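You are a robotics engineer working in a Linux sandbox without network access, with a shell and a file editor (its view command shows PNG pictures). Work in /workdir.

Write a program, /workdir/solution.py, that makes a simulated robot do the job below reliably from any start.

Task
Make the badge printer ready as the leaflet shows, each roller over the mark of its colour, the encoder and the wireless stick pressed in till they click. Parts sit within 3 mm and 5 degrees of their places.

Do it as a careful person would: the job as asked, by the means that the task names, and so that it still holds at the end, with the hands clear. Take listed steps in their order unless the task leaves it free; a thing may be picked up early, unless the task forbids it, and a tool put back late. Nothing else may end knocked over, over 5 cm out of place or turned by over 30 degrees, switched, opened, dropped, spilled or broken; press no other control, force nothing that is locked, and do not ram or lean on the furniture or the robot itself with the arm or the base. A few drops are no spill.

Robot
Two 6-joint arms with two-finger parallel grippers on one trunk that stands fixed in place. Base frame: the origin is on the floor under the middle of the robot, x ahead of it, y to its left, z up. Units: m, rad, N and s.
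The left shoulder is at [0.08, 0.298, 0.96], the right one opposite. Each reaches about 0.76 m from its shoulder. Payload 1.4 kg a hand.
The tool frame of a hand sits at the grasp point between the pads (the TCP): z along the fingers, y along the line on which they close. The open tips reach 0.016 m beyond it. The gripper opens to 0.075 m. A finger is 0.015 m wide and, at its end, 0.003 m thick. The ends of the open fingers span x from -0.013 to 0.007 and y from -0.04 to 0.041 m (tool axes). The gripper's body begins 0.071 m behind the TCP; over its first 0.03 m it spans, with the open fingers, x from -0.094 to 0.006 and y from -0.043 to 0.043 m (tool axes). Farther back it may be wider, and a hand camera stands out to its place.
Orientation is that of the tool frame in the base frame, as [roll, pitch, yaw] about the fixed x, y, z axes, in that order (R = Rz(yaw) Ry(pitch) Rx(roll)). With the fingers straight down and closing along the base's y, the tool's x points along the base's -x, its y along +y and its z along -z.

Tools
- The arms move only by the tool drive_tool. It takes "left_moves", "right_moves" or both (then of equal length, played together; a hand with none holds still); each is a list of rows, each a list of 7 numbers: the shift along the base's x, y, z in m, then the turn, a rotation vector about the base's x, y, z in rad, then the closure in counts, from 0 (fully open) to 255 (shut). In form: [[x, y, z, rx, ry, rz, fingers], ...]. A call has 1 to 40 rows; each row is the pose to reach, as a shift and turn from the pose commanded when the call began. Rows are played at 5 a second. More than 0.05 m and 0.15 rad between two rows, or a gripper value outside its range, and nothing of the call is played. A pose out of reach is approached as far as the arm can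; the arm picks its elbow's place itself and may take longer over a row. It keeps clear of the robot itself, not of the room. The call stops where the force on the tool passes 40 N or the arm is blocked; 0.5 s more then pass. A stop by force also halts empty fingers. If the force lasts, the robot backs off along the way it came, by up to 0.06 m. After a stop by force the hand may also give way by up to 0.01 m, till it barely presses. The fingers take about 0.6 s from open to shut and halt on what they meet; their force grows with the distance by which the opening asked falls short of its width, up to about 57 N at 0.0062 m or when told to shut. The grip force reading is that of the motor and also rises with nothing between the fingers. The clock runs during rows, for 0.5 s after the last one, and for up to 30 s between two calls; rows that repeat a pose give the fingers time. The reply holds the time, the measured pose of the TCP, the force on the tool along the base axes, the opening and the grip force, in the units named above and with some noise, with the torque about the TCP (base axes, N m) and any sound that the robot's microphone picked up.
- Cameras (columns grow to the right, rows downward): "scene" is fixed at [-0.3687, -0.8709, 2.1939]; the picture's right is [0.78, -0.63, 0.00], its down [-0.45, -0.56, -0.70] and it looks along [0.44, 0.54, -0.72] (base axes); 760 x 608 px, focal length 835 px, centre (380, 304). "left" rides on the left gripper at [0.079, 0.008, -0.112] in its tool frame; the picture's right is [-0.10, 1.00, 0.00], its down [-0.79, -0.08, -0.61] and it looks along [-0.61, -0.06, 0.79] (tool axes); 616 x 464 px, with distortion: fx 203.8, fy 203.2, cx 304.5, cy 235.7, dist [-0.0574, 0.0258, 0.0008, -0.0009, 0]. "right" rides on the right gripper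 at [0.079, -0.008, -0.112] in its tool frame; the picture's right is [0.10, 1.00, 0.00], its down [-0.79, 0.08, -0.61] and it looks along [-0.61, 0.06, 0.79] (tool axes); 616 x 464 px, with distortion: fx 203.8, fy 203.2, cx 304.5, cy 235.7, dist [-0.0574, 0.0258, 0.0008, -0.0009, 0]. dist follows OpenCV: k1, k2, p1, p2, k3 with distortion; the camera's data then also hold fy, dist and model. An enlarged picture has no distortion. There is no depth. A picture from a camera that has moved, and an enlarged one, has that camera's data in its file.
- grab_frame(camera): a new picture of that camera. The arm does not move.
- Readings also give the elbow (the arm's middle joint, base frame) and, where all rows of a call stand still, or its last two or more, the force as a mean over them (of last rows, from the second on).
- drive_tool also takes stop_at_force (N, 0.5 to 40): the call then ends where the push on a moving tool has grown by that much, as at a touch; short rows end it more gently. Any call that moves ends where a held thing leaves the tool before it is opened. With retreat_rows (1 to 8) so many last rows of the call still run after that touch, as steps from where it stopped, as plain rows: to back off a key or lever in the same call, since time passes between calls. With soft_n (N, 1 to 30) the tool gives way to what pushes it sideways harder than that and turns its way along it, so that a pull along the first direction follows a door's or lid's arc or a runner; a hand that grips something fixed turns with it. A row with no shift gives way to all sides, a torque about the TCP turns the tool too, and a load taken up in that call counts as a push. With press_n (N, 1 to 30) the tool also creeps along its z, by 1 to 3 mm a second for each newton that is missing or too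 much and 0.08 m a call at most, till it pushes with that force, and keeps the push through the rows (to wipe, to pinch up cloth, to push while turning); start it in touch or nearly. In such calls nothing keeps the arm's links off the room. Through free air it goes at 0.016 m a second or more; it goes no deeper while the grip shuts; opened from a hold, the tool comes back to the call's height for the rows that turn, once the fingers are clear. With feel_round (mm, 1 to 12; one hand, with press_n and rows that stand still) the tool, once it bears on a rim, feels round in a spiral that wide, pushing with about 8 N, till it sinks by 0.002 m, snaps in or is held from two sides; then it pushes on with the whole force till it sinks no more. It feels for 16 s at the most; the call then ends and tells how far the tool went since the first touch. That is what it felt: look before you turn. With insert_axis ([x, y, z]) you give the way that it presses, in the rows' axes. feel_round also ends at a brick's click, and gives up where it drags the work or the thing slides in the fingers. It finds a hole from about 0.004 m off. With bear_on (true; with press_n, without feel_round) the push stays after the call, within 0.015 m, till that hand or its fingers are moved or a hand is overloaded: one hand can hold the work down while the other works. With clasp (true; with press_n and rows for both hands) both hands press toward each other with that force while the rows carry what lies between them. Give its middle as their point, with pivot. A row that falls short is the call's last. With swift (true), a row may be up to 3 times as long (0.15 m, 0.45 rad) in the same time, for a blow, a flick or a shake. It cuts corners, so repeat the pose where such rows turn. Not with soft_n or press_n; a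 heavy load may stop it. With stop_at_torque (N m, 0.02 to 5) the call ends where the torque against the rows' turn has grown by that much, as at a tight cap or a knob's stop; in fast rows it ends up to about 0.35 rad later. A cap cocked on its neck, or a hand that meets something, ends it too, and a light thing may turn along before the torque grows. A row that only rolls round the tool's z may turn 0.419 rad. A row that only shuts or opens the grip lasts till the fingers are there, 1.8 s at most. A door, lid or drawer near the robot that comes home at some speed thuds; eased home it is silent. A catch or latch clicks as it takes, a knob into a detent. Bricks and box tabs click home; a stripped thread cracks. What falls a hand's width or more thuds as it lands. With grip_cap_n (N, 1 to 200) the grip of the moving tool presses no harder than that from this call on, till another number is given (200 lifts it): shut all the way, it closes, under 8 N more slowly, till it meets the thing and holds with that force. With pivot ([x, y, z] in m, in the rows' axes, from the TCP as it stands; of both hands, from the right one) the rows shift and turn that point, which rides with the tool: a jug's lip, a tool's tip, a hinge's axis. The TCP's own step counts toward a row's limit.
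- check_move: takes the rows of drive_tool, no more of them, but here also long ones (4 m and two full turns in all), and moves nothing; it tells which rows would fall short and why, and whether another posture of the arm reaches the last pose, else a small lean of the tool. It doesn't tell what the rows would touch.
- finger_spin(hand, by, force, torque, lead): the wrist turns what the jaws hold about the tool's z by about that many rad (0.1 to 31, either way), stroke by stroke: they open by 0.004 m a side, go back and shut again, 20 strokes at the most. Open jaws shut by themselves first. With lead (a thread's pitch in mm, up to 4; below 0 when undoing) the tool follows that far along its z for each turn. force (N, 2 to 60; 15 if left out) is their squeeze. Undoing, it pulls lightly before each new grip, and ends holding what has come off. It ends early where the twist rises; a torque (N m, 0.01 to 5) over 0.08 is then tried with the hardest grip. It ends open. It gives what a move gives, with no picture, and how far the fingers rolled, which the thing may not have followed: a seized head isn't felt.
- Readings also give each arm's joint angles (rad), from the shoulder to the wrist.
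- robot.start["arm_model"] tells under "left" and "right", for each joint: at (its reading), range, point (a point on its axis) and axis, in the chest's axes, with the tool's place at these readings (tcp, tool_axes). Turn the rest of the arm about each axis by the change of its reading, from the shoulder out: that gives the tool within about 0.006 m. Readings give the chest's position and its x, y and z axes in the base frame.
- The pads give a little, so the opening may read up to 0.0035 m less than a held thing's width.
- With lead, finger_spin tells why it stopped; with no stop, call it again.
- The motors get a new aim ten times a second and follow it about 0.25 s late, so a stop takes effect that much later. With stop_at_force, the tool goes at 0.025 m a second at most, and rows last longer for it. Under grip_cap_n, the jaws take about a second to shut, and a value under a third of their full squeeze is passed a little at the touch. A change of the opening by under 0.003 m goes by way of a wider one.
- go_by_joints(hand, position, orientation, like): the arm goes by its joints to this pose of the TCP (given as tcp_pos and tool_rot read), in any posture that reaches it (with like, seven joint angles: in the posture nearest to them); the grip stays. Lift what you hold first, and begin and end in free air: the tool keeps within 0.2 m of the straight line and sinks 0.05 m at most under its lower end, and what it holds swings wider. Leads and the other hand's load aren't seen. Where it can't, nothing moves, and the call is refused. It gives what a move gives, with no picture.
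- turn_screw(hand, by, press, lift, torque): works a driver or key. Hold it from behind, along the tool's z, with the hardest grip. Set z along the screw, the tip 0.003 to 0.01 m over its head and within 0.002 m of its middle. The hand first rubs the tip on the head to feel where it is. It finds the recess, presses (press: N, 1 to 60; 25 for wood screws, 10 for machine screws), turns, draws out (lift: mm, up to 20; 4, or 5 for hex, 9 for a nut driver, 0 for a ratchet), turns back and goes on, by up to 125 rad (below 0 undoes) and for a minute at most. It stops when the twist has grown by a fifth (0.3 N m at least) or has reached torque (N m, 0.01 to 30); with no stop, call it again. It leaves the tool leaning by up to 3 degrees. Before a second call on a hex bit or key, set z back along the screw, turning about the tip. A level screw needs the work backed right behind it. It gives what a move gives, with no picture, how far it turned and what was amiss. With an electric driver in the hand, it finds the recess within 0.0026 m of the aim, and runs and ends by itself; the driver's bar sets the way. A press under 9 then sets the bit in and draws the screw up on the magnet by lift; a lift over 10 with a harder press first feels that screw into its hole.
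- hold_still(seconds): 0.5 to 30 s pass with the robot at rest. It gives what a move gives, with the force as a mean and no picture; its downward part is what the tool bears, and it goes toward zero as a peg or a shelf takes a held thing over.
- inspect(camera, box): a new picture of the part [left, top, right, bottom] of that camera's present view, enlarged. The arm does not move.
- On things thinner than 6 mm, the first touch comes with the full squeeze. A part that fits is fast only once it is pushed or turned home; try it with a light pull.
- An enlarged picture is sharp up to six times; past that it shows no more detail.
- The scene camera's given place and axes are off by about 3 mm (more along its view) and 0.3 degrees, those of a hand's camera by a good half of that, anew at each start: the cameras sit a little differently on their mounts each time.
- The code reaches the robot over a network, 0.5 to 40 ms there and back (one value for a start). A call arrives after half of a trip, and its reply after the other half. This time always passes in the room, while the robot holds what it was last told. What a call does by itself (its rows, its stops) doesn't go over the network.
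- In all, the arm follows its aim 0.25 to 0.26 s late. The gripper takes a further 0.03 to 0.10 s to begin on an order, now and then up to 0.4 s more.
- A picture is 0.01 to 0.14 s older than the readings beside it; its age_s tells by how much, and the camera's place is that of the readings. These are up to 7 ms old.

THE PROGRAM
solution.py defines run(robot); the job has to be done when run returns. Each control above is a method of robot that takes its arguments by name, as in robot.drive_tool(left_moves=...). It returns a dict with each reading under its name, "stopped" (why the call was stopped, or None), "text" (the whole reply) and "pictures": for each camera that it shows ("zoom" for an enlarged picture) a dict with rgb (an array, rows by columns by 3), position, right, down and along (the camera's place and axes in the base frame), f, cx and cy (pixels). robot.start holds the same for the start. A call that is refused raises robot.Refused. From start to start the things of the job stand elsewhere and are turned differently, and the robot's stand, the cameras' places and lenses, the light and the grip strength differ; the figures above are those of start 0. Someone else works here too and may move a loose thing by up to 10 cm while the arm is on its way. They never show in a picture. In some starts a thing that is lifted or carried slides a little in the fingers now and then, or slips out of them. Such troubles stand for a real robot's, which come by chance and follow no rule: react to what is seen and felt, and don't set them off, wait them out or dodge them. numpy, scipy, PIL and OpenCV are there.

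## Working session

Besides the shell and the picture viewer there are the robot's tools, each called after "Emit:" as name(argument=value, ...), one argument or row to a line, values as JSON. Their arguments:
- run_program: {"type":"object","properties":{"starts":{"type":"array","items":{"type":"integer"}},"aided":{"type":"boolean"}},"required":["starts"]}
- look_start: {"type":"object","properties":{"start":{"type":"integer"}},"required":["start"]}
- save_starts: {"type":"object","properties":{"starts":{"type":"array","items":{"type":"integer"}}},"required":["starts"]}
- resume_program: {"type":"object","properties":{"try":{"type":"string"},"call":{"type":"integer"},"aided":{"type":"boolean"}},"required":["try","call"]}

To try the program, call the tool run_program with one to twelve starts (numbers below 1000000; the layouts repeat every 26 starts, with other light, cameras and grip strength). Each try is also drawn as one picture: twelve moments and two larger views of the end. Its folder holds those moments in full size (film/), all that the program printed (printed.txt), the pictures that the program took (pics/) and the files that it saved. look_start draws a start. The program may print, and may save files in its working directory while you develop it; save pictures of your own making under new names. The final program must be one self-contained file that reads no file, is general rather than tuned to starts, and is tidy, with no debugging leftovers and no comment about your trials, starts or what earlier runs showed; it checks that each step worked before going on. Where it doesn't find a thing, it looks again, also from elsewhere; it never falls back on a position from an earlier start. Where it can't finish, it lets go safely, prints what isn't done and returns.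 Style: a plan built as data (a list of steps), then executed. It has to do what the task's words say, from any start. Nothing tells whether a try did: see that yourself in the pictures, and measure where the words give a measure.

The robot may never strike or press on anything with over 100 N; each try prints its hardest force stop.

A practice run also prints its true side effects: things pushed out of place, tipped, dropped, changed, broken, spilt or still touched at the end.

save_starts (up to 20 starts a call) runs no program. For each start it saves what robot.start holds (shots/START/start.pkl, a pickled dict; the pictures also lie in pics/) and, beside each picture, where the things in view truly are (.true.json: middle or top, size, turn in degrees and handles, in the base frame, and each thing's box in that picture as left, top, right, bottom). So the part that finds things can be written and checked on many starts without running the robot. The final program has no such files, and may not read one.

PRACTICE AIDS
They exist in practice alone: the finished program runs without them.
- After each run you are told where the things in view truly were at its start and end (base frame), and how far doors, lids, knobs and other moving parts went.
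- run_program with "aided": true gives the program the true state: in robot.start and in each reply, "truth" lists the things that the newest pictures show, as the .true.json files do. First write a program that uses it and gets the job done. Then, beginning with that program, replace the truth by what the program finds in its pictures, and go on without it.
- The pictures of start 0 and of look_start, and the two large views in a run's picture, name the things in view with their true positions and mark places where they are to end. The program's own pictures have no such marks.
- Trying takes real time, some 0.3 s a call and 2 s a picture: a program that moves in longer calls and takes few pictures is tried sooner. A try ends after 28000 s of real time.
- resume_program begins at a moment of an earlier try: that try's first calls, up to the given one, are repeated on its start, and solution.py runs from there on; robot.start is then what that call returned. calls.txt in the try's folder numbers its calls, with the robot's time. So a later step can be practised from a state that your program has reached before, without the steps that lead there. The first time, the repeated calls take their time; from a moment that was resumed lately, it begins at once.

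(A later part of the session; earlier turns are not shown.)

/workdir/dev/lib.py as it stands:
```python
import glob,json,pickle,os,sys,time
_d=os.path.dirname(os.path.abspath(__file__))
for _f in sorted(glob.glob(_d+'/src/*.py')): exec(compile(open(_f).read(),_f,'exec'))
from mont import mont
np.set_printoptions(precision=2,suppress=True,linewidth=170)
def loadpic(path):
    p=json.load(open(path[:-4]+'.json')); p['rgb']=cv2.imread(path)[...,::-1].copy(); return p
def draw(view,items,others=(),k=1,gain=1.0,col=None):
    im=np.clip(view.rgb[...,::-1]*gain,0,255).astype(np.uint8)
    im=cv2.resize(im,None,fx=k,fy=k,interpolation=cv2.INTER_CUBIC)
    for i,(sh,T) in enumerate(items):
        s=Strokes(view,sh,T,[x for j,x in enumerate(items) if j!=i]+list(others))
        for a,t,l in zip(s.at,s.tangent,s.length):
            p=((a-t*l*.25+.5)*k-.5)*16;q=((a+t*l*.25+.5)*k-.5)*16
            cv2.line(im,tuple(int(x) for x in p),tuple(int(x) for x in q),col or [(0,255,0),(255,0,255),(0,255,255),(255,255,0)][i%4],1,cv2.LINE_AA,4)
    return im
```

```bash
cd /workdir/dev; (timeout 550 python sim.py 0 1 2 3 4 5 6 7 8 9 > o1.txt 2>&1 & timeout 550 python sim.py 10 11 12 13 14 15 16 17 18 19 > o2.txt 2>&1; wait); cat o1.txt o2.txt
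```

```text
0 P(0.53,0.23) 27s hopp:R4.4 w31 t55d/b44>t55d/b45 | weig:R2.9 w28 t0d/b81>t0d/b89 + L0.3 w28 t25d/b50>t25d/b58 | catc:R3.5 w60 t35d/b47>t35d/b107 + L0.0 w60 t0d/b53>t0d/b52
1 P(0.53,0.18) 14s catc:R2.7 w60 t10d/b52>t10d/b99 + L0.0 w60 t0d/b51>t0d/b50
2 P(0.58,0.03) 51s stac:R4.6 w54 t40u/b67>t40u/b25 d42 | catc:R4.5 w3 t30d/b45>t30d/b68 + L0.8 w3 t25d/b57>t25d/b55
3 P(0.58,0.03) 70s hopp:R4.9 w31 t60d/b31>t60d/b103 | stac:R7.1 w54 t0d/b84>t0d/b94 + R4.6 w54 t40u/b78>t40u/b25 d42 | catc:R3.7 w60 t25d/b55>t25d/b99 + L0.8 w3 t25d/b52>t25d/b55
4 P(0.58,0.13) 36s hood:L3.6 w14 t30d/b54>t30d/b54 + L0.7 w56 t35d/b54>t35d/b58 | stac:R8.3 w54 t45d/b134>t45u/b62 STAND + R2.5 w54 t20u/b79>t70d/b43 d36 | catc:R3.6 w60 t25d/b51>t25d/b74 + L0.7 w3 t20d/b51>t20d/b49
5 P(0.58,0.13) 42s stac:R6.0 w54 t40d/b100>t50u/b59 STAND + R2.5 w54 t20u/b67>t70d/b43 d36 | catc:R5.6 w60 t50d/b39>t50d/b89 + L0.7 w3 t20d/b51>t20d/b49
6 P(0.53,0.23) 38s hopp:R3.7 w60 t60d/b32>t60d/b51 | stac:R3.6 w54 t10d/b56>t10d/b72 + L1.0 w54 t20u/b56>t20u/b48 d36 | catc:R2.6 w60 t5d/b50>t5d/b79 + L0.0 w60 t0d/b56>t0d/b52
7 P(0.58,-0.07) 37s roll:L3.5 w16 t10d/b70>t10d/b56 + R0.9 w16 t30d/b71>t30d/b49 d3 | cass:L3.8 w29 t45d/b106>t45d/b44 d3 | stac:FAIL | catc:R4.3 w60 t30d/b49>t30d/b102 + L0.9 w3 t30d/b87>t30d/b51
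8 P(0.53,0.18) 36s stac:FAIL | catc:R3.1 w60 t30d/b55>t30d/b105 + L0.0 w60 t0d/b51>t0d/b51
9 P(0.58,0.03) 44s enco:L3.7 w18 t35d/b131>t35d/b42 d3 | stac:R6.4 w54 t40d/b107>t50u/b81 STAND + R2.8 w54 t15u/b78>t75d/b42 d36 | catc:R5.8 w60 t55d/b44>t55d/b94 + L0.8 w3 t25d/b55>t25d/b55
10 P(0.58,0.13) 43s stac:R6.5 w54 t40d/b41>t50u/b48 STAND + R2.5 w54 t20u/b54>t70d/b43 d36 | catc:R4.1 w3 t25d/b50>t25d/b90 + L0.7 w3 t20d/b53>t20d/b49
11 P(0.58,0.23) 43s enco:FAIL | stac:R6.4 w54 t40d/b49>t50u/b58 STAND + R2.8 w54 t5u/b55>t85d/b45 d42 | weig:R4.2 w10 t30d/b44>t30d/b77 + L0.9 w28 t30d/b51>t30d/b47
12 P(0.58,0.03) 44s stac:R6.9 w54 t30d/b120>t60u/b86 STAND + R2.8 w54 t15u/b99>t75d/b42 d36 | weig:R4.3 w31 t55d/b45>t55d/b86 d6 skew-19/0 | catc:R3.8 w60 t25d/b47>t25d/b91 + L0.8 w3 t25d/b52>t25d/b55
13 P(0.53,0.18) 18s hood:L3.7 w56 t70d/b36>t70d/b120 | catc:R2.9 w60 t20d/b47>t20d/b107 + L0.0 w60 t0d/b52>t0d/b50
14 P(0.53,0.18) 15s catc:R3.6 w60 t30d/b44>t30d/b113 + L0.0 w60 t0d/b54>t0d/b51
15 P(0.63,0.08) 62s cass:L4.2 w29 t50d/b55>t50d/b48 d3 | hood:L13.2 w25 t75d/b24>t75d/b60 skew-39/0 + L1.6 w56 t50d/b55>t50d/b57 | stac:R7.8 w54 t40d/b87>t50u/b52 STAND + R4.2 w54 t0d/b56>t90d/b41 d42 | catc:R12.0 w9 t60d/b32>t55d/b87 skew0/-30 + L1.0 w3 t30d/b50>t30d/b45
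16 P(0.63,0.13) 61s cass:L3.6 w29 t45d/b80>t45d/b50 d3 | hood:L6.2 w14 t55d/b45>t55d/b90 + L1.3 w56 t45d/b58>t45d/b57 | hopp:R5.9 w60 t35d/b51>t35d/b62 + R2.2 w2 t45d/b57>t45d/b43 | stac:R10.8 w61 t55d/b42>t35u/b65 STAND skew-17/0 + R4.4 w54 t5u/b51>t85d/b32 d42 | catc:R3.7 w60 t15d/b52>t15d/b61 + L1.0 w3 t30d/b51>t30d/b46
17 P(0.53,0.13) 28s catc:R4.7 w3 t45d/b46>t45d/b72 + L0.0 w60 t0d/b52>t0d/b52
18 P(0.58,0.13) 37s stac:R6.0 w54 t40d/b91>t50u/b63 STAND + R2.5 w54 t20u/b62>t70d/b43 d36 | weig:R3.5 w28 t40d/b130>t40d/b41 | catc:R5.3 w3 t45d/b44>t45d/b65 + L0.7 w3 t20d/b54>t20d/b49
19 P(0.48,0.28) 41s hood:L6.2 w56 t70d/b35>t70d/b96 + L0.0 w56 t10d/b58>t10d/b65 | catc:R9.8 w8 t56d/b27>t55d/b98 skew0/10 + L0.0 w60 t0d/b60>t0d/b62
```

Emit:
run_program(
  starts=[86,89,85,80],
)

```text
start 86: the program ran to its end; ended at 911 s after 432 calls; force stops 0; side effects: none; picture: runs/027_start86/film.png
truly, at the start (base frame, m): feed roller middle [0.339, 0.247, 0.757], turned -119.0 degrees; cleaning roller middle [0.363, 0.289, 0.757], turned -119.0 degrees; ribbon cassette middle [0.36, 0.505, 0.754], turned -145.0 degrees; printer hood middle [0.584, 0.48, 0.78], turned -72.0 degrees; card hopper middle [0.525, -0.152, 0.766], turned -26.0 degrees; blank card stack middle [0.793, -0.162, 0.75], turned -61.0 degrees; card weight middle [0.401, -0.257, 0.75], turned 29.0 degrees; hopper lid middle [0.32, -0.008, 0.751], turned 163.0 degrees; card catcher middle [0.62, -0.267, 0.754], turned -1.0 degrees; card encoder middle [0.483, 0.471, 0.75], turned -65.0 degrees; wireless stick middle [0.39, 0.132, 0.769], turned -85.0 degrees; stick stand middle [0.39, 0.132, 0.749], turned -85.0 degrees; roller rest middle [0.351, 0.268, 0.752], turned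 -119.0 degrees; badge printer middle [0.53, 0.18, 0.79], turned -90.0 degrees
truly, at the end (base frame, m): feed roller middle [0.531, 0.206, 0.815], turned -90.0 degrees; cleaning roller middle [0.531, 0.154, 0.815], turned -90.0 degrees; ribbon cassette middle [0.531, 0.18, 0.843], turned -90.0 degrees; printer hood middle [0.53, 0.18, 0.842], turned -90.0 degrees; card hopper middle [0.53, 0.049, 0.828], turned -90.0 degrees; blank card stack middle [0.53, 0.048, 0.816], turned 90.0 degrees; card weight middle [0.53, 0.049, 0.836], turned 91.0 degrees; hopper lid middle [0.531, 0.048, 0.859], turned -90.0 degrees; card catcher middle [0.529, 0.309, 0.816], turned -90.0 degrees; card encoder middle [0.53, 0.18, 0.812], turned -88.0 degrees; wireless stick middle [0.481, 0.311, 0.821], turned -92.0 degrees; roller rest middle [0.352, 0.268, 0.752], turned -119.0 degrees
t324 ribbon cassette: it is not where it was
t584 card weight: it slipped out of the fingers
t900 The printer is ready.

start 89: the program ran to its end; ended at 460 s after 195 calls; force stops 0; side effects: none; picture: runs/027_start89/film.png
truly, at the start (base frame, m): feed roller middle [0.439, 0.416, 0.757], turned -97.0 degrees; cleaning roller middle [0.445, 0.464, 0.757], turned -97.0 degrees; ribbon cassette middle [0.42, 0.267, 0.754], turned -31.0 degrees; printer hood middle [0.406, 0.604, 0.78], turned -121.0 degrees; card hopper middle [0.431, -0.27, 0.766], turned -169.0 degrees; blank card stack middle [0.594, -0.031, 0.75], turned -3.0 degrees; card weight middle [0.597, -0.149, 0.75], turned 60.0 degrees; hopper lid middle [0.382, 0.046, 0.751], turned 42.0 degrees; card catcher middle [0.419, -0.144, 0.754], turned 55.0 degrees; card encoder middle [0.686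, 0.33, 0.75], turned -39.0 degrees; wireless stick middle [0.408, 0.171, 0.769], turned -85.0 degrees; stick stand middle [0.408, 0.171, 0.749], turned -85.0 degrees; badge printer middle [0.58, 0.23, 0.79], turned -90.0 degrees; roller rest middle [0.442, 0.44, 0.752], turned -97.0 degrees
truly, at the end (base frame, m): feed roller middle [0.58, 0.256, 0.815], turned -90.0 degrees; cleaning roller middle [0.581, 0.203, 0.815], turned -90.0 degrees; ribbon cassette middle [0.42, 0.267, 0.754], turned -31.0 degrees; printer hood middle [0.406, 0.604, 0.78], turned -121.0 degrees; card hopper middle [0.431, -0.27, 0.766], turned -169.0 degrees; blank card stack middle [0.594, -0.031, 0.75], turned -3.0 degrees; card weight middle [0.597, -0.149, 0.75], turned 60.0 degrees; hopper lid middle [0.382, 0.046, 0.751], turned 42.0 degrees; card catcher middle [0.419, -0.144, 0.754], turned 55.0 degrees; card encoder middle [0.659, 0.449, 0.749], turned -76.0 degrees; wireless stick middle [0.408, 0.171, 0.769], turned -85.0 degrees; roller rest middle [0.442, 0.441, 0.752], turned -97.0 degrees; stick stand middle [0.408, 0.171, 0.749], turned -85.0 degrees
t413 encoder: it is not where it was left
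t447 Stopped: no grasp reaches it. Not done: press the encoder in till it clicks; put the ribbon cassette in; put t

start 85: the program ran to its end; ended at 587 s after 269 calls; force stops 0; side effects: none; picture: runs/027_start85/film.png
truly, at the start (base frame, m): feed roller middle [0.431, 0.06, 0.757], turned -116.0 degrees; cleaning roller middle [0.452, 0.103, 0.757], turned -116.0 degrees; ribbon cassette middle [0.486, 0.288, 0.754], turned -27.0 degrees; printer hood middle [0.664, 0.257, 0.78], turned -90.0 degrees; card hopper middle [0.388, -0.383, 0.766], turned -63.0 degrees; blank card stack middle [0.716, -0.174, 0.75], turned -98.0 degrees; card weight middle [0.52, -0.39, 0.75], turned -15.0 degrees; hopper lid middle [0.424, -0.235, 0.751], turned 84.0 degrees; card catcher middle [0.653, -0.386, 0.754], turned 151.0 degrees; card encoder middle [0.569, -0.293, 0.75], turned 157.0 degrees; wireless stick middle [0.468, -0.107, 0.769], turned -89.0 degrees; stick stand middle [0.468, -0.107, 0.749], turned -89.0 degrees; badge printer middle [0.58, -0.07, 0.79], turned -90.0 degrees; roller rest middle [0.441, 0.081, 0.752], turned -116.0 degrees
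truly, at the end (base frame, m): feed roller middle [0.58, -0.044, 0.815], turned -90.0 degrees; cleaning roller middle [0.58, -0.097, 0.815], turned -90.0 degrees; ribbon cassette middle [0.58, -0.071, 0.843], turned -90.0 degrees; printer hood middle [0.58, -0.071, 0.842], turned -90.0 degrees; card hopper middle [0.58, -0.201, 0.828], turned -90.0 degrees; blank card stack middle [0.694, -0.285, 0.75], turned -118.0 degrees; card weight middle [0.52, -0.39, 0.75], turned -15.0 degrees; hopper lid middle [0.424, -0.235, 0.751], turned 84.0 degrees; card catcher middle [0.653, -0.386, 0.754], turned 151.0 degrees; wireless stick middle [0.468, -0.107, 0.769], turned -89.0 degrees
t576 Stopped: no grasp reaches it. Not done: put the blank cards into the hopper; lay the weight on the cards; put

start 80: the program ran to its end; ended at 669 s after 336 calls; force stops 0; side effects: none; picture: runs/027_start80/film.png
truly, at the start (base frame, m): feed roller middle [0.443, 0.209, 0.757], turned -85.0 degrees; cleaning roller middle [0.439, 0.257, 0.757], turned -85.0 degrees; ribbon cassette middle [0.437, 0.389, 0.754], turned -105.0 degrees; printer hood middle [0.695, 0.375, 0.78], turned -1.0 degrees; card hopper middle [0.379, -0.238, 0.766], turned 11.0 degrees; blank card stack middle [0.501, -0.24, 0.75], turned -94.0 degrees; card weight middle [0.444, -0.435, 0.75], turned 136.0 degrees; hopper lid middle [0.429, -0.12, 0.751], turned -11.0 degrees; card catcher middle [0.649, -0.232, 0.754], turned 56.0 degrees; card encoder middle [0.441, -0.011, 0.75], turned -72.0 degrees; wireless stick middle [0.48, 0.092, 0.769], turned -98.0 degrees; roller rest middle [0.441, 0.232, 0.752], turned -85.0 degrees; stick stand middle [0.48, 0.092,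 0.749], turned -98.0 degrees; badge printer middle [0.58, 0.03, 0.79], turned -90.0 degrees
truly, at the end (base frame, m): feed roller middle [0.58, 0.056, 0.815], turned -90.0 degrees; cleaning roller middle [0.581, 0.004, 0.815], turned -90.0 degrees; ribbon cassette middle [0.58, 0.03, 0.843], turned -90.0 degrees; printer hood middle [0.58, 0.029, 0.842], turned -90.0 degrees; card hopper middle [0.581, -0.101, 0.828], turned 90.0 degrees; blank card stack middle [0.581, -0.101, 0.816], turned -90.0 degrees; hopper lid middle [0.581, -0.101, 0.859], turned -90.0 degrees; card catcher middle [0.58, 0.16, 0.816], turned -90.0 degrees; card encoder middle [0.58, 0.03, 0.812], turned -90.0 degrees; wireless stick middle [0.531, 0.16, 0.821], turned -87.0 degrees; roller rest middle [0.443, 0.232, 0.752], turned -86.0 degrees
t662 The printer is ready.
```

```bash
cd /workdir/runs; for r in 027_start86 027_start89 027_start85; do echo == $r; grep -E "^(PLAN|SAY|SHOVE|ROUND|DONE|RELEASE)|!!" $r/log.txt | cut -c1-200; done
```

```text
== 027_start86
ROUND [5, 6, 7, 8] prin1.00 leaf0.68 hood0.73 stac0.55 catc0.60
ROUND [9, 10, 11, 12] prin1.00 leaf0.68 rest0.67 stan0.76 enco0.48 cass0.60 hood0.74 hopp0.68 stac0.55 weig0.48 lid0.53 catc0.60
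SHOVE card stack right top from [790.8 -158.3 29.9] to [730.1 -193.3 29.9] at [0.0 0.0 20.0] tilt65 [10. 87. 22.  8. 13. 69.] c20 1s
   !! ['stopped in row 22 (right hand): the arm was blocked (hand on something outside); the commanded pose is now the measured one']
SHOVED [736.7 -191.8 28.4]
SHOVE card stack right side from [736.7 -191.8 28.4] to [759.3 -171.5 46.4] at [-27.0 -30.1 8.0] tilt54 [ 8. 68. 55.  7. 26. 84.] c41 1s
SHOVED [759.9 -173.2 54.7]
SHOVE card stack right top from [759.9 -173.2 54.7] to [690.2 -166.8 54.7] at [0.0 0.0 20.0] tilt65 [10. 75. 47. -6. 13. 70.] c52 1s
   !! ['stopped in row 6 (right hand): the arm was blocked (hand on something outside); the commanded pose is now the measured one']
SHOVED [692.7 -166.1 55.9]
PLAN feed roller left cost0.4 w22 gap 39 tilt10d q[-11  22 117  32   4  16] -> tilt10d q[-10  54  47  69  -1 -13] to [531.3 210.5 810.3]  c67 0.1s
RELEASE cost0.1 gap29 drop0.0 at[530.6 210.4 0.5] wanted [531.3 210.5 0.5]
DONE feed roller True [0.6 -0.1 0.2 -0.0 0.0 0.1] t211
PLAN cleaning roller left cost0.4 w16 gap 34 tilt15d q[ -1  21 117  28   8  25] -> tilt15d q[-17  50  52  63  -3 -19] to [532.6 158.9 810.4]  c87 0.0s
RELEASE cost0.1 gap23 drop0.0 at[532.7 158.9 0.2] wanted [532.6 158.9 0.3]
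DONE cleaning roller True [-0.1 -0.3 0.0 0.0 -0.0 0.2] t257
PLAN encoder left cost0.0 w30 gap 48 tilt0u q[ 28  54  61  65   1 -89] -> tilt0d q[  -9   53   49   78    1 -101] to [532.8 184.9 797.5]  c112 0.1s
RELEASE cost0.0 gap38 drop0.0 at[532.4 184.9 0.3] wanted [532.8 184.9 0.2]
   !! ['heard: snap']
DONE encoder True [0.0 -0.0 -0.0 0.0 -0.0 0.5] t314
PLAN ribbon cassette left cost0.1 w58 gap 75 tilt10u q[35 54 64 72  1 -3] -> tilt10u q[ -5  50  49  79  11 -98] to [532.5 184.7 824.7]  c144 0.0s
SAY ribbon cassette: it is not where it was
ROUND [53, 54, 55, 56] prin1.00 leaf0.68 rest0.45 stan0.45 hood0.75 hopp0.50 stac0.68 weig0.45 lid0.45 catc0.64
ROUND [57, 58, 59, 60] prin1.00 leaf0.68 rest0.77 stan0.73 cass0.58 hood0.75 hopp0.66 stac0.68 weig0.52 lid0.57 catc0.64
PLAN ribbon cassette left cost0.1 w58 gap 75 tilt10u q[32 44 84 62  1 -7] -> tilt10u q[ -5  51  49  79  11 -97] to [530.7 183.3 825.9]  c162 0.0s
RELEASE cost0.0 gap66 drop0.0 at[530.8 183.3 -179.7] wanted [530.7 183.3 -179.7]
DONE ribbon cassette True [-0.3 -0.2 -0.1 0.0 0.0 -0.1] t399
PLAN hood left cost0.4 w56 gap 74 tilt30d q[20 52 55 44  2 -1] -> tilt30d q[-15  32  75  45  -6 -16] to [530.8 183.4 799.0]  c188 0.0s
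RELEASE cost0.2 gap64 drop0.0 at[530.8 183.4 0.3] wanted [530.8 183.4 0.3]
DONE hood True [0.0 -0.1 -0.4 -0.0 0.0 0.2] t454
PLAN hopper right cost1.3 w2 gap 19 tilt35d q[  8  52  62  45 -29 -48] -> tilt35d q[36 51 51 49 20 34] to [531.5 52.4 798.7]  c218 0.1s
RELEASE cost0.3 gap11 drop0.0 at[531.4 52.4 0.3] wanted [531.5 52.4 0.3]
DONE hopper True [-0.0 0.5 -0.1 -0.1 -0.0 -0.1] t497
PLAN card stack right cost4.2 w54 gap 72 tilt55d q[23 72 38 32 43 45] -> tilt55d q[ 23  53  49  49 -49 -50] to [531.2 53.0 843.8]  c238 9.3s
RELEASE cost1.9 gap62 drop0.042 at[531.2 52.9 -179.8] wanted [531.2 53.0 -179.8]
DONE card stack True [0.0 -0.1 0.2 -0.0 0.0 0.0] t556
PLAN card weight right cost1.7 w28 gap 46 tilt45d q[ 23  31 110  33  44  85] -> tilt45d q[42 51 53 38 28 36] to [531.0 53.0 822.0]  c267 0.0s
RELEASE cost0.7 gap36 drop0.0 at[531.0 53.1 -179.7] wanted [531.0 53.0 -179.6]
   !! ['heard: thud', 'stopped in row 19 (right hand): the held thing left the tool; the commanded pose is now the measured one']
SAY card weight: it slipped out of the fingers
ROUND [100, 101, 102, 103] prin1.00 leaf0.68 rest0.45 stan0.45 lid0.45 catc0.63
ROUND [104, 105, 106, 107] prin1.00 leaf0.68 rest0.79 stan0.68 weig0.67 lid0.54 catc0.68
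PLAN card weight left cost1.0 w28 gap 46 tilt35d q[-47  61  49  36 -12 -23] -> tilt35d q[-31  42  65  41 -16 -29] to [531.0 52.8 822.4]  c294 0.0s
RELEASE cost0.3 gap36 drop0.0 at[530.9 52.6 -179.6] wanted [531.0 52.8 -179.6]
DONE card weight True [-0.3 0.1 0.3 0.0 0.0 0.1] t674
PLAN hopper lid left cost0.6 w36 gap 54 tilt30d q[-43  34  98  33  28  58] -> tilt30d q[-30  45  53  55 -13 -30] to [531.1 52.4 845.5]  c325 0.0s
RELEASE cost0.2 gap44 drop0.0 at[530.9 52.4 -179.6] wanted [531.1 52.4 -179.6]
DONE hopper lid True [-0.3 0.4 0.1 -0.0 0.0 -0.3] t723
PLAN catcher right cost3.1 w60 gap 75 tilt30d q[ 4 58 55 37  2  7] -> tilt30d q[ 36  29 111  11   7  16] to [384.0 -71.9 740.0]  c352 7.0s
RELEASE cost0.2 gap68 dropNone at[384.0 -71.9 112.5] wanted [384.0 -71.9 112.5]
PLAN catcher left cost0.0 w60 gap 75 tilt0d q[-54  57  53  69   2 102] -> tilt0u q[-4 51 52 77  1 84] to [528.7 312.6 800.0]  c370 0.1s
RELEASE cost0.0 gap68 drop0.0 at[528.7 312.5 0.4] wanted [528.7 312.6 -179.6]
DONE catcher True [-0.3 -0.4 -0.1 -0.0 -0.0 -0.2] t848
PLAN wireless stick left cost0.0 w9 gap 27 tilt0d q[-32  38  85  57   2  50] -> tilt0u q[-4 39 70 70  1 83] to [480.7 312.2 800.1]  c404 0.1s
RELEASE cost0.0 gap17 drop0.0 at[480.7 312.2 0.4] wanted [480.7 312.2 0.4]
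   !! ['heard: snap']
DONE wireless stick True [0.0 0.4 -0.1 -0.0 0.0 -0.1] t900
SAY The printer is ready.
== 027_start89
ROUND [5, 6, 7, 8] prin1.00 leaf0.79 stac0.57 weig0.57
ROUND [9, 10, 11, 12] prin1.00 leaf0.79 rest0.70 stan0.74 cass0.53 hood0.69 hopp0.60 stac0.61 weig0.66 lid0.52 catc0.71
ROUND [13, 14, 15, 16] prin1.00 leaf0.79 rest0.70 stan0.74 enco0.63 cass0.60 hood0.69 hopp0.68 stac0.61 weig0.66 lid0.52 catc0.71
SHOVE none
PLAN feed roller left cost0.5 w22 gap 39 tilt25d q[ 18  33 101  26   9  24] -> tilt25d q[-5 51 54 53 -3 -4] to [589.2 242.8 810.2]  c26 0.0s
RELEASE cost0.2 gap29 drop0.0 at[588.6 243.3 -1.7] wanted [589.2 242.8 -1.7]
DONE feed roller True [-0.1 0.3 -0.1 -0.0 -0.0 -0.1] t121
PLAN cleaning roller left cost0.6 w16 gap 34 tilt25d q[24 38 93 31 11 29] -> tilt25d q[-11  53  49  56  -6 -10] to [587.5 191.1 813.3]  c49 0.0s
RELEASE cost0.3 gap19 drop0.0 at[586.7 191.3 -1.6] wanted [587.5 191.1 -1.7]
DONE cleaning roller True [0.3 -0.3 0.2 0.0 0.0 0.1] t158
SHOVE encoder left top from [693.7 310.3 49.5] to [699.1 339.8 49.5] at [0.0 0.0 20.0] tilt29 [  6.  71.  33.  49.   1. -86.] c70 7s
SHOVED [705.0 344.7 50.7]
SHOVE encoder left top from [705.0 344.7 50.7] to [709.8 374.3 50.7] at [-6.0 0.0 20.0] tilt35 [  4.  72.  30.  49. -18. -86.] c81 5s
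SHOVED [716.1 383.3 52.0]
SHOVE encoder left top from [716.1 383.3 52.0] to [720.3 413.0 52.0] at [0.0 0.0 20.0] tilt55 [14. 72. 37. 24. 27. 22.] c96 2s
SHOVED [714.7 380.5 51.6]
SHOVE encoder left top from [714.7 380.5 51.6] to [719.1 410.2 51.6] at [0.0 0.0 20.0] tilt54 [14. 71. 42. 21. 27. 22.] c110 7s
SHOVED [713.1 380.5 51.4]
SHOVE encoder left top from [713.1 380.5 51.4] to [717.6 410.1 51.4] at [0.0 0.0 20.0] tilt54 [14. 71. 42. 21. 27. 22.] c124 3s
SHOVED [712.4 380.2 51.5]
SHOVE encoder left top from [712.4 380.2 51.5] to [716.8 409.9 51.5] at [0.0 0.0 20.0] tilt35 [ 3. 73. 31. 43. -4. 86.] c139 3s
SHOVED [720.4 421.8 53.3]
SHOVE encoder left top from [720.4 421.8 53.3] to [692.8 409.9 53.3] at [0.0 0.0 20.0] tilt44 [ 15.  74.  33.  31.   1. -57.] c152 2s
   !! ['stopped in row 30 (left hand): the arm was blocked (hand on something outside); the commanded pose is now the measured one']
SHOVED [692.0 413.9 53.8]
SHOVE encoder left top from [692.0 413.9 53.8] to [699.6 483.5 53.8] at [0.0 0.0 20.0] tilt55 [ 20.  67.  61.   2.  17. -76.] c169 2s
SAY encoder: it is not where it was left
ROUND [59, 60, 61, 62] prin1.00 leaf0.79 rest0.45 stan0.45 enco0.57 cass0.45 hood0.45 hopp0.45 stac0.58 weig0.61 lid0.45 catc0.45
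ROUND [63, 64, 65, 66] prin1.00 leaf0.79 rest0.76 stan0.76 enco0.57 cass0.61 hood0.67 hopp0.63 stac0.65 weig0.66 lid0.59 catc0.75
SHOVE none
PLAN encoder none
SAY Stopped: no grasp reaches it. Not done: press the encoder in till it clicks; put the ribbon cassette in; put the hood on; stand the hopper in its place; put the blank cards into the hopper; lay th
== 027_start85
ROUND [5, 6, 7, 8] prin1.00 leaf0.66 enco0.55 hood0.79 stac0.77 catc0.67
ROUND [9, 10, 11, 12] prin1.00 leaf0.66 rest0.65 stan0.68 enco0.63 cass0.48 hood0.79 hopp0.82 stac0.77 weig0.57 lid0.54 catc0.68
SHOVE card stack right top from [717.1 -193.8 169.8] to [704.7 -262.7 169.8] at [0.0 0.0 20.0] tilt35 [  9.  73.  34.  40.   6. 102.] c20 6s
SHOVED [708.7 -273.9 167.0]
SHOVE card stack right top from [708.7 -273.9 167.0] to [730.6 -294.4 167.0] at [0.0 0.0 20.0] tilt50 [ -5.  69.  51.  12. -18.  75.] c36 8s
SHOVED [708.8 -273.0 165.9]
SHOVE card stack right side from [708.8 -273.0 165.9] to [724.9 -240.0 155.4] at [18.9 43.0 8.0] tilt45 [ -6.  69.  41.  39. -34. -71.] c48 14s
SHOVED [722.7 -238.8 152.1]
SHOVE card stack right top from [722.7 -238.8 152.1] to [690.0 -300.6 152.1] at [0.0 0.0 20.0] tilt35 [  5.  73.  32.  41.   7. 102.] c58 6s
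SHOVED [693.3 -304.9 150.2]
PLAN feed roller right cost1.1 w22 gap 39 tilt35d q[51 61 48 61 33 75] -> tilt35d q[29 57 46 46 15 25] to [590.4 -65.6 813.3]  c71 0.1s
RELEASE cost0.7 gap29 drop0.003 at[590.2 -65.9 -2.0] wanted [590.4 -65.6 -1.9]
DONE feed roller True [-0.0 -0.1 -0.0 0.0 -0.0 -0.0] t243
PLAN cleaning roller left cost3.5 w16 gap 34 tilt5d q[-27  58  54  69  -3  -1] -> tilt5d q[-39  62  49  70  -5 -18] to [412.4 -3.8 747.9]  c96 2.2s
RELEASE cost0.0 gap23 dropNone at[412.4 -3.8 -22.5] wanted [412.4 -3.8 -22.5]
PLAN cleaning roller right cost0.9 w16 gap 34 tilt30d q[47 48 75 46 27 66] -> tilt30d q[23 54 48 50 11 21] to [588.1 -116.5 813.7]  c114 0.1s
RELEASE cost0.5 gap19 drop0.0 at[588.2 -116.7 -1.9] wanted [588.1 -116.5 -1.9]
DONE cleaning roller True [-0.2 -0.2 -0.1 0.0 -0.0 -0.2] t335
PLAN encoder right cost2.0 w18 gap 36 tilt35d q[ -6  57  55  57 -34 -69] -> tilt35d q[26 53 52 44 14 23] to [588.8 -90.0 800.9]  c142 0.0s
RELEASE cost1.3 gap19 drop0.003 at[588.6 -89.9 -1.9] wanted [588.8 -90.0 -1.9]
   !! ['heard: snap']
DONE encoder True [-0.1 -0.0 -0.0 -0.0 -0.0 0.1] t376
PLAN ribbon cassette left cost4.3 w29 gap 47 tilt50d q[-15  38 102  30 -52 -71] -> tilt50d q[-37  59  43  40 -30 -26] to [588.5 -89.7 828.1]  c161 2.2s
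RELEASE cost1.8 gap38 drop0.003 at[588.7 -89.5 -2.1] wanted [588.5 -89.7 -1.9]
DONE ribbon cassette True [-0.0 -0.2 -0.1 -0.0 -0.1 0.2] t449
PLAN hood left cost2.6 w56 gap 74 tilt65d q[ -7  52  79 -11  -9  -4] -> tilt65d q[-44  57  50  20 -42 -23] to [588.6 -89.3 798.4]  c200 0.0s
RELEASE cost1.3 gap64 drop0.0 at[588.6 -89.2 -2.1] wanted [588.6 -89.3 -2.1]
DONE hood True [0.3 0.1 -0.4 0.0 -0.1 -0.0] t525
PLAN hopper right cost0.9 w2 gap 19 tilt25d q[-24  27 104  33 -19 -47] -> tilt25d q[ 6 47 55 54  2  6] to [583.8 -220.0 798.4]  c243 0.0s
RELEASE cost0.1 gap11 drop0.0 at[584.2 -219.5 -2.0] wanted [583.8 -220.0 -2.1]
DONE hopper True [0.4 0.4 -0.0 -0.1 -0.0 -0.1] t576
PLAN card stack none
SAY Stopped: no grasp reaches it. Not done: put the blank cards into the hopper; lay the weight on the cards; put the lid on the hopper; stand the catcher in its place; press the wireless stick in til
```

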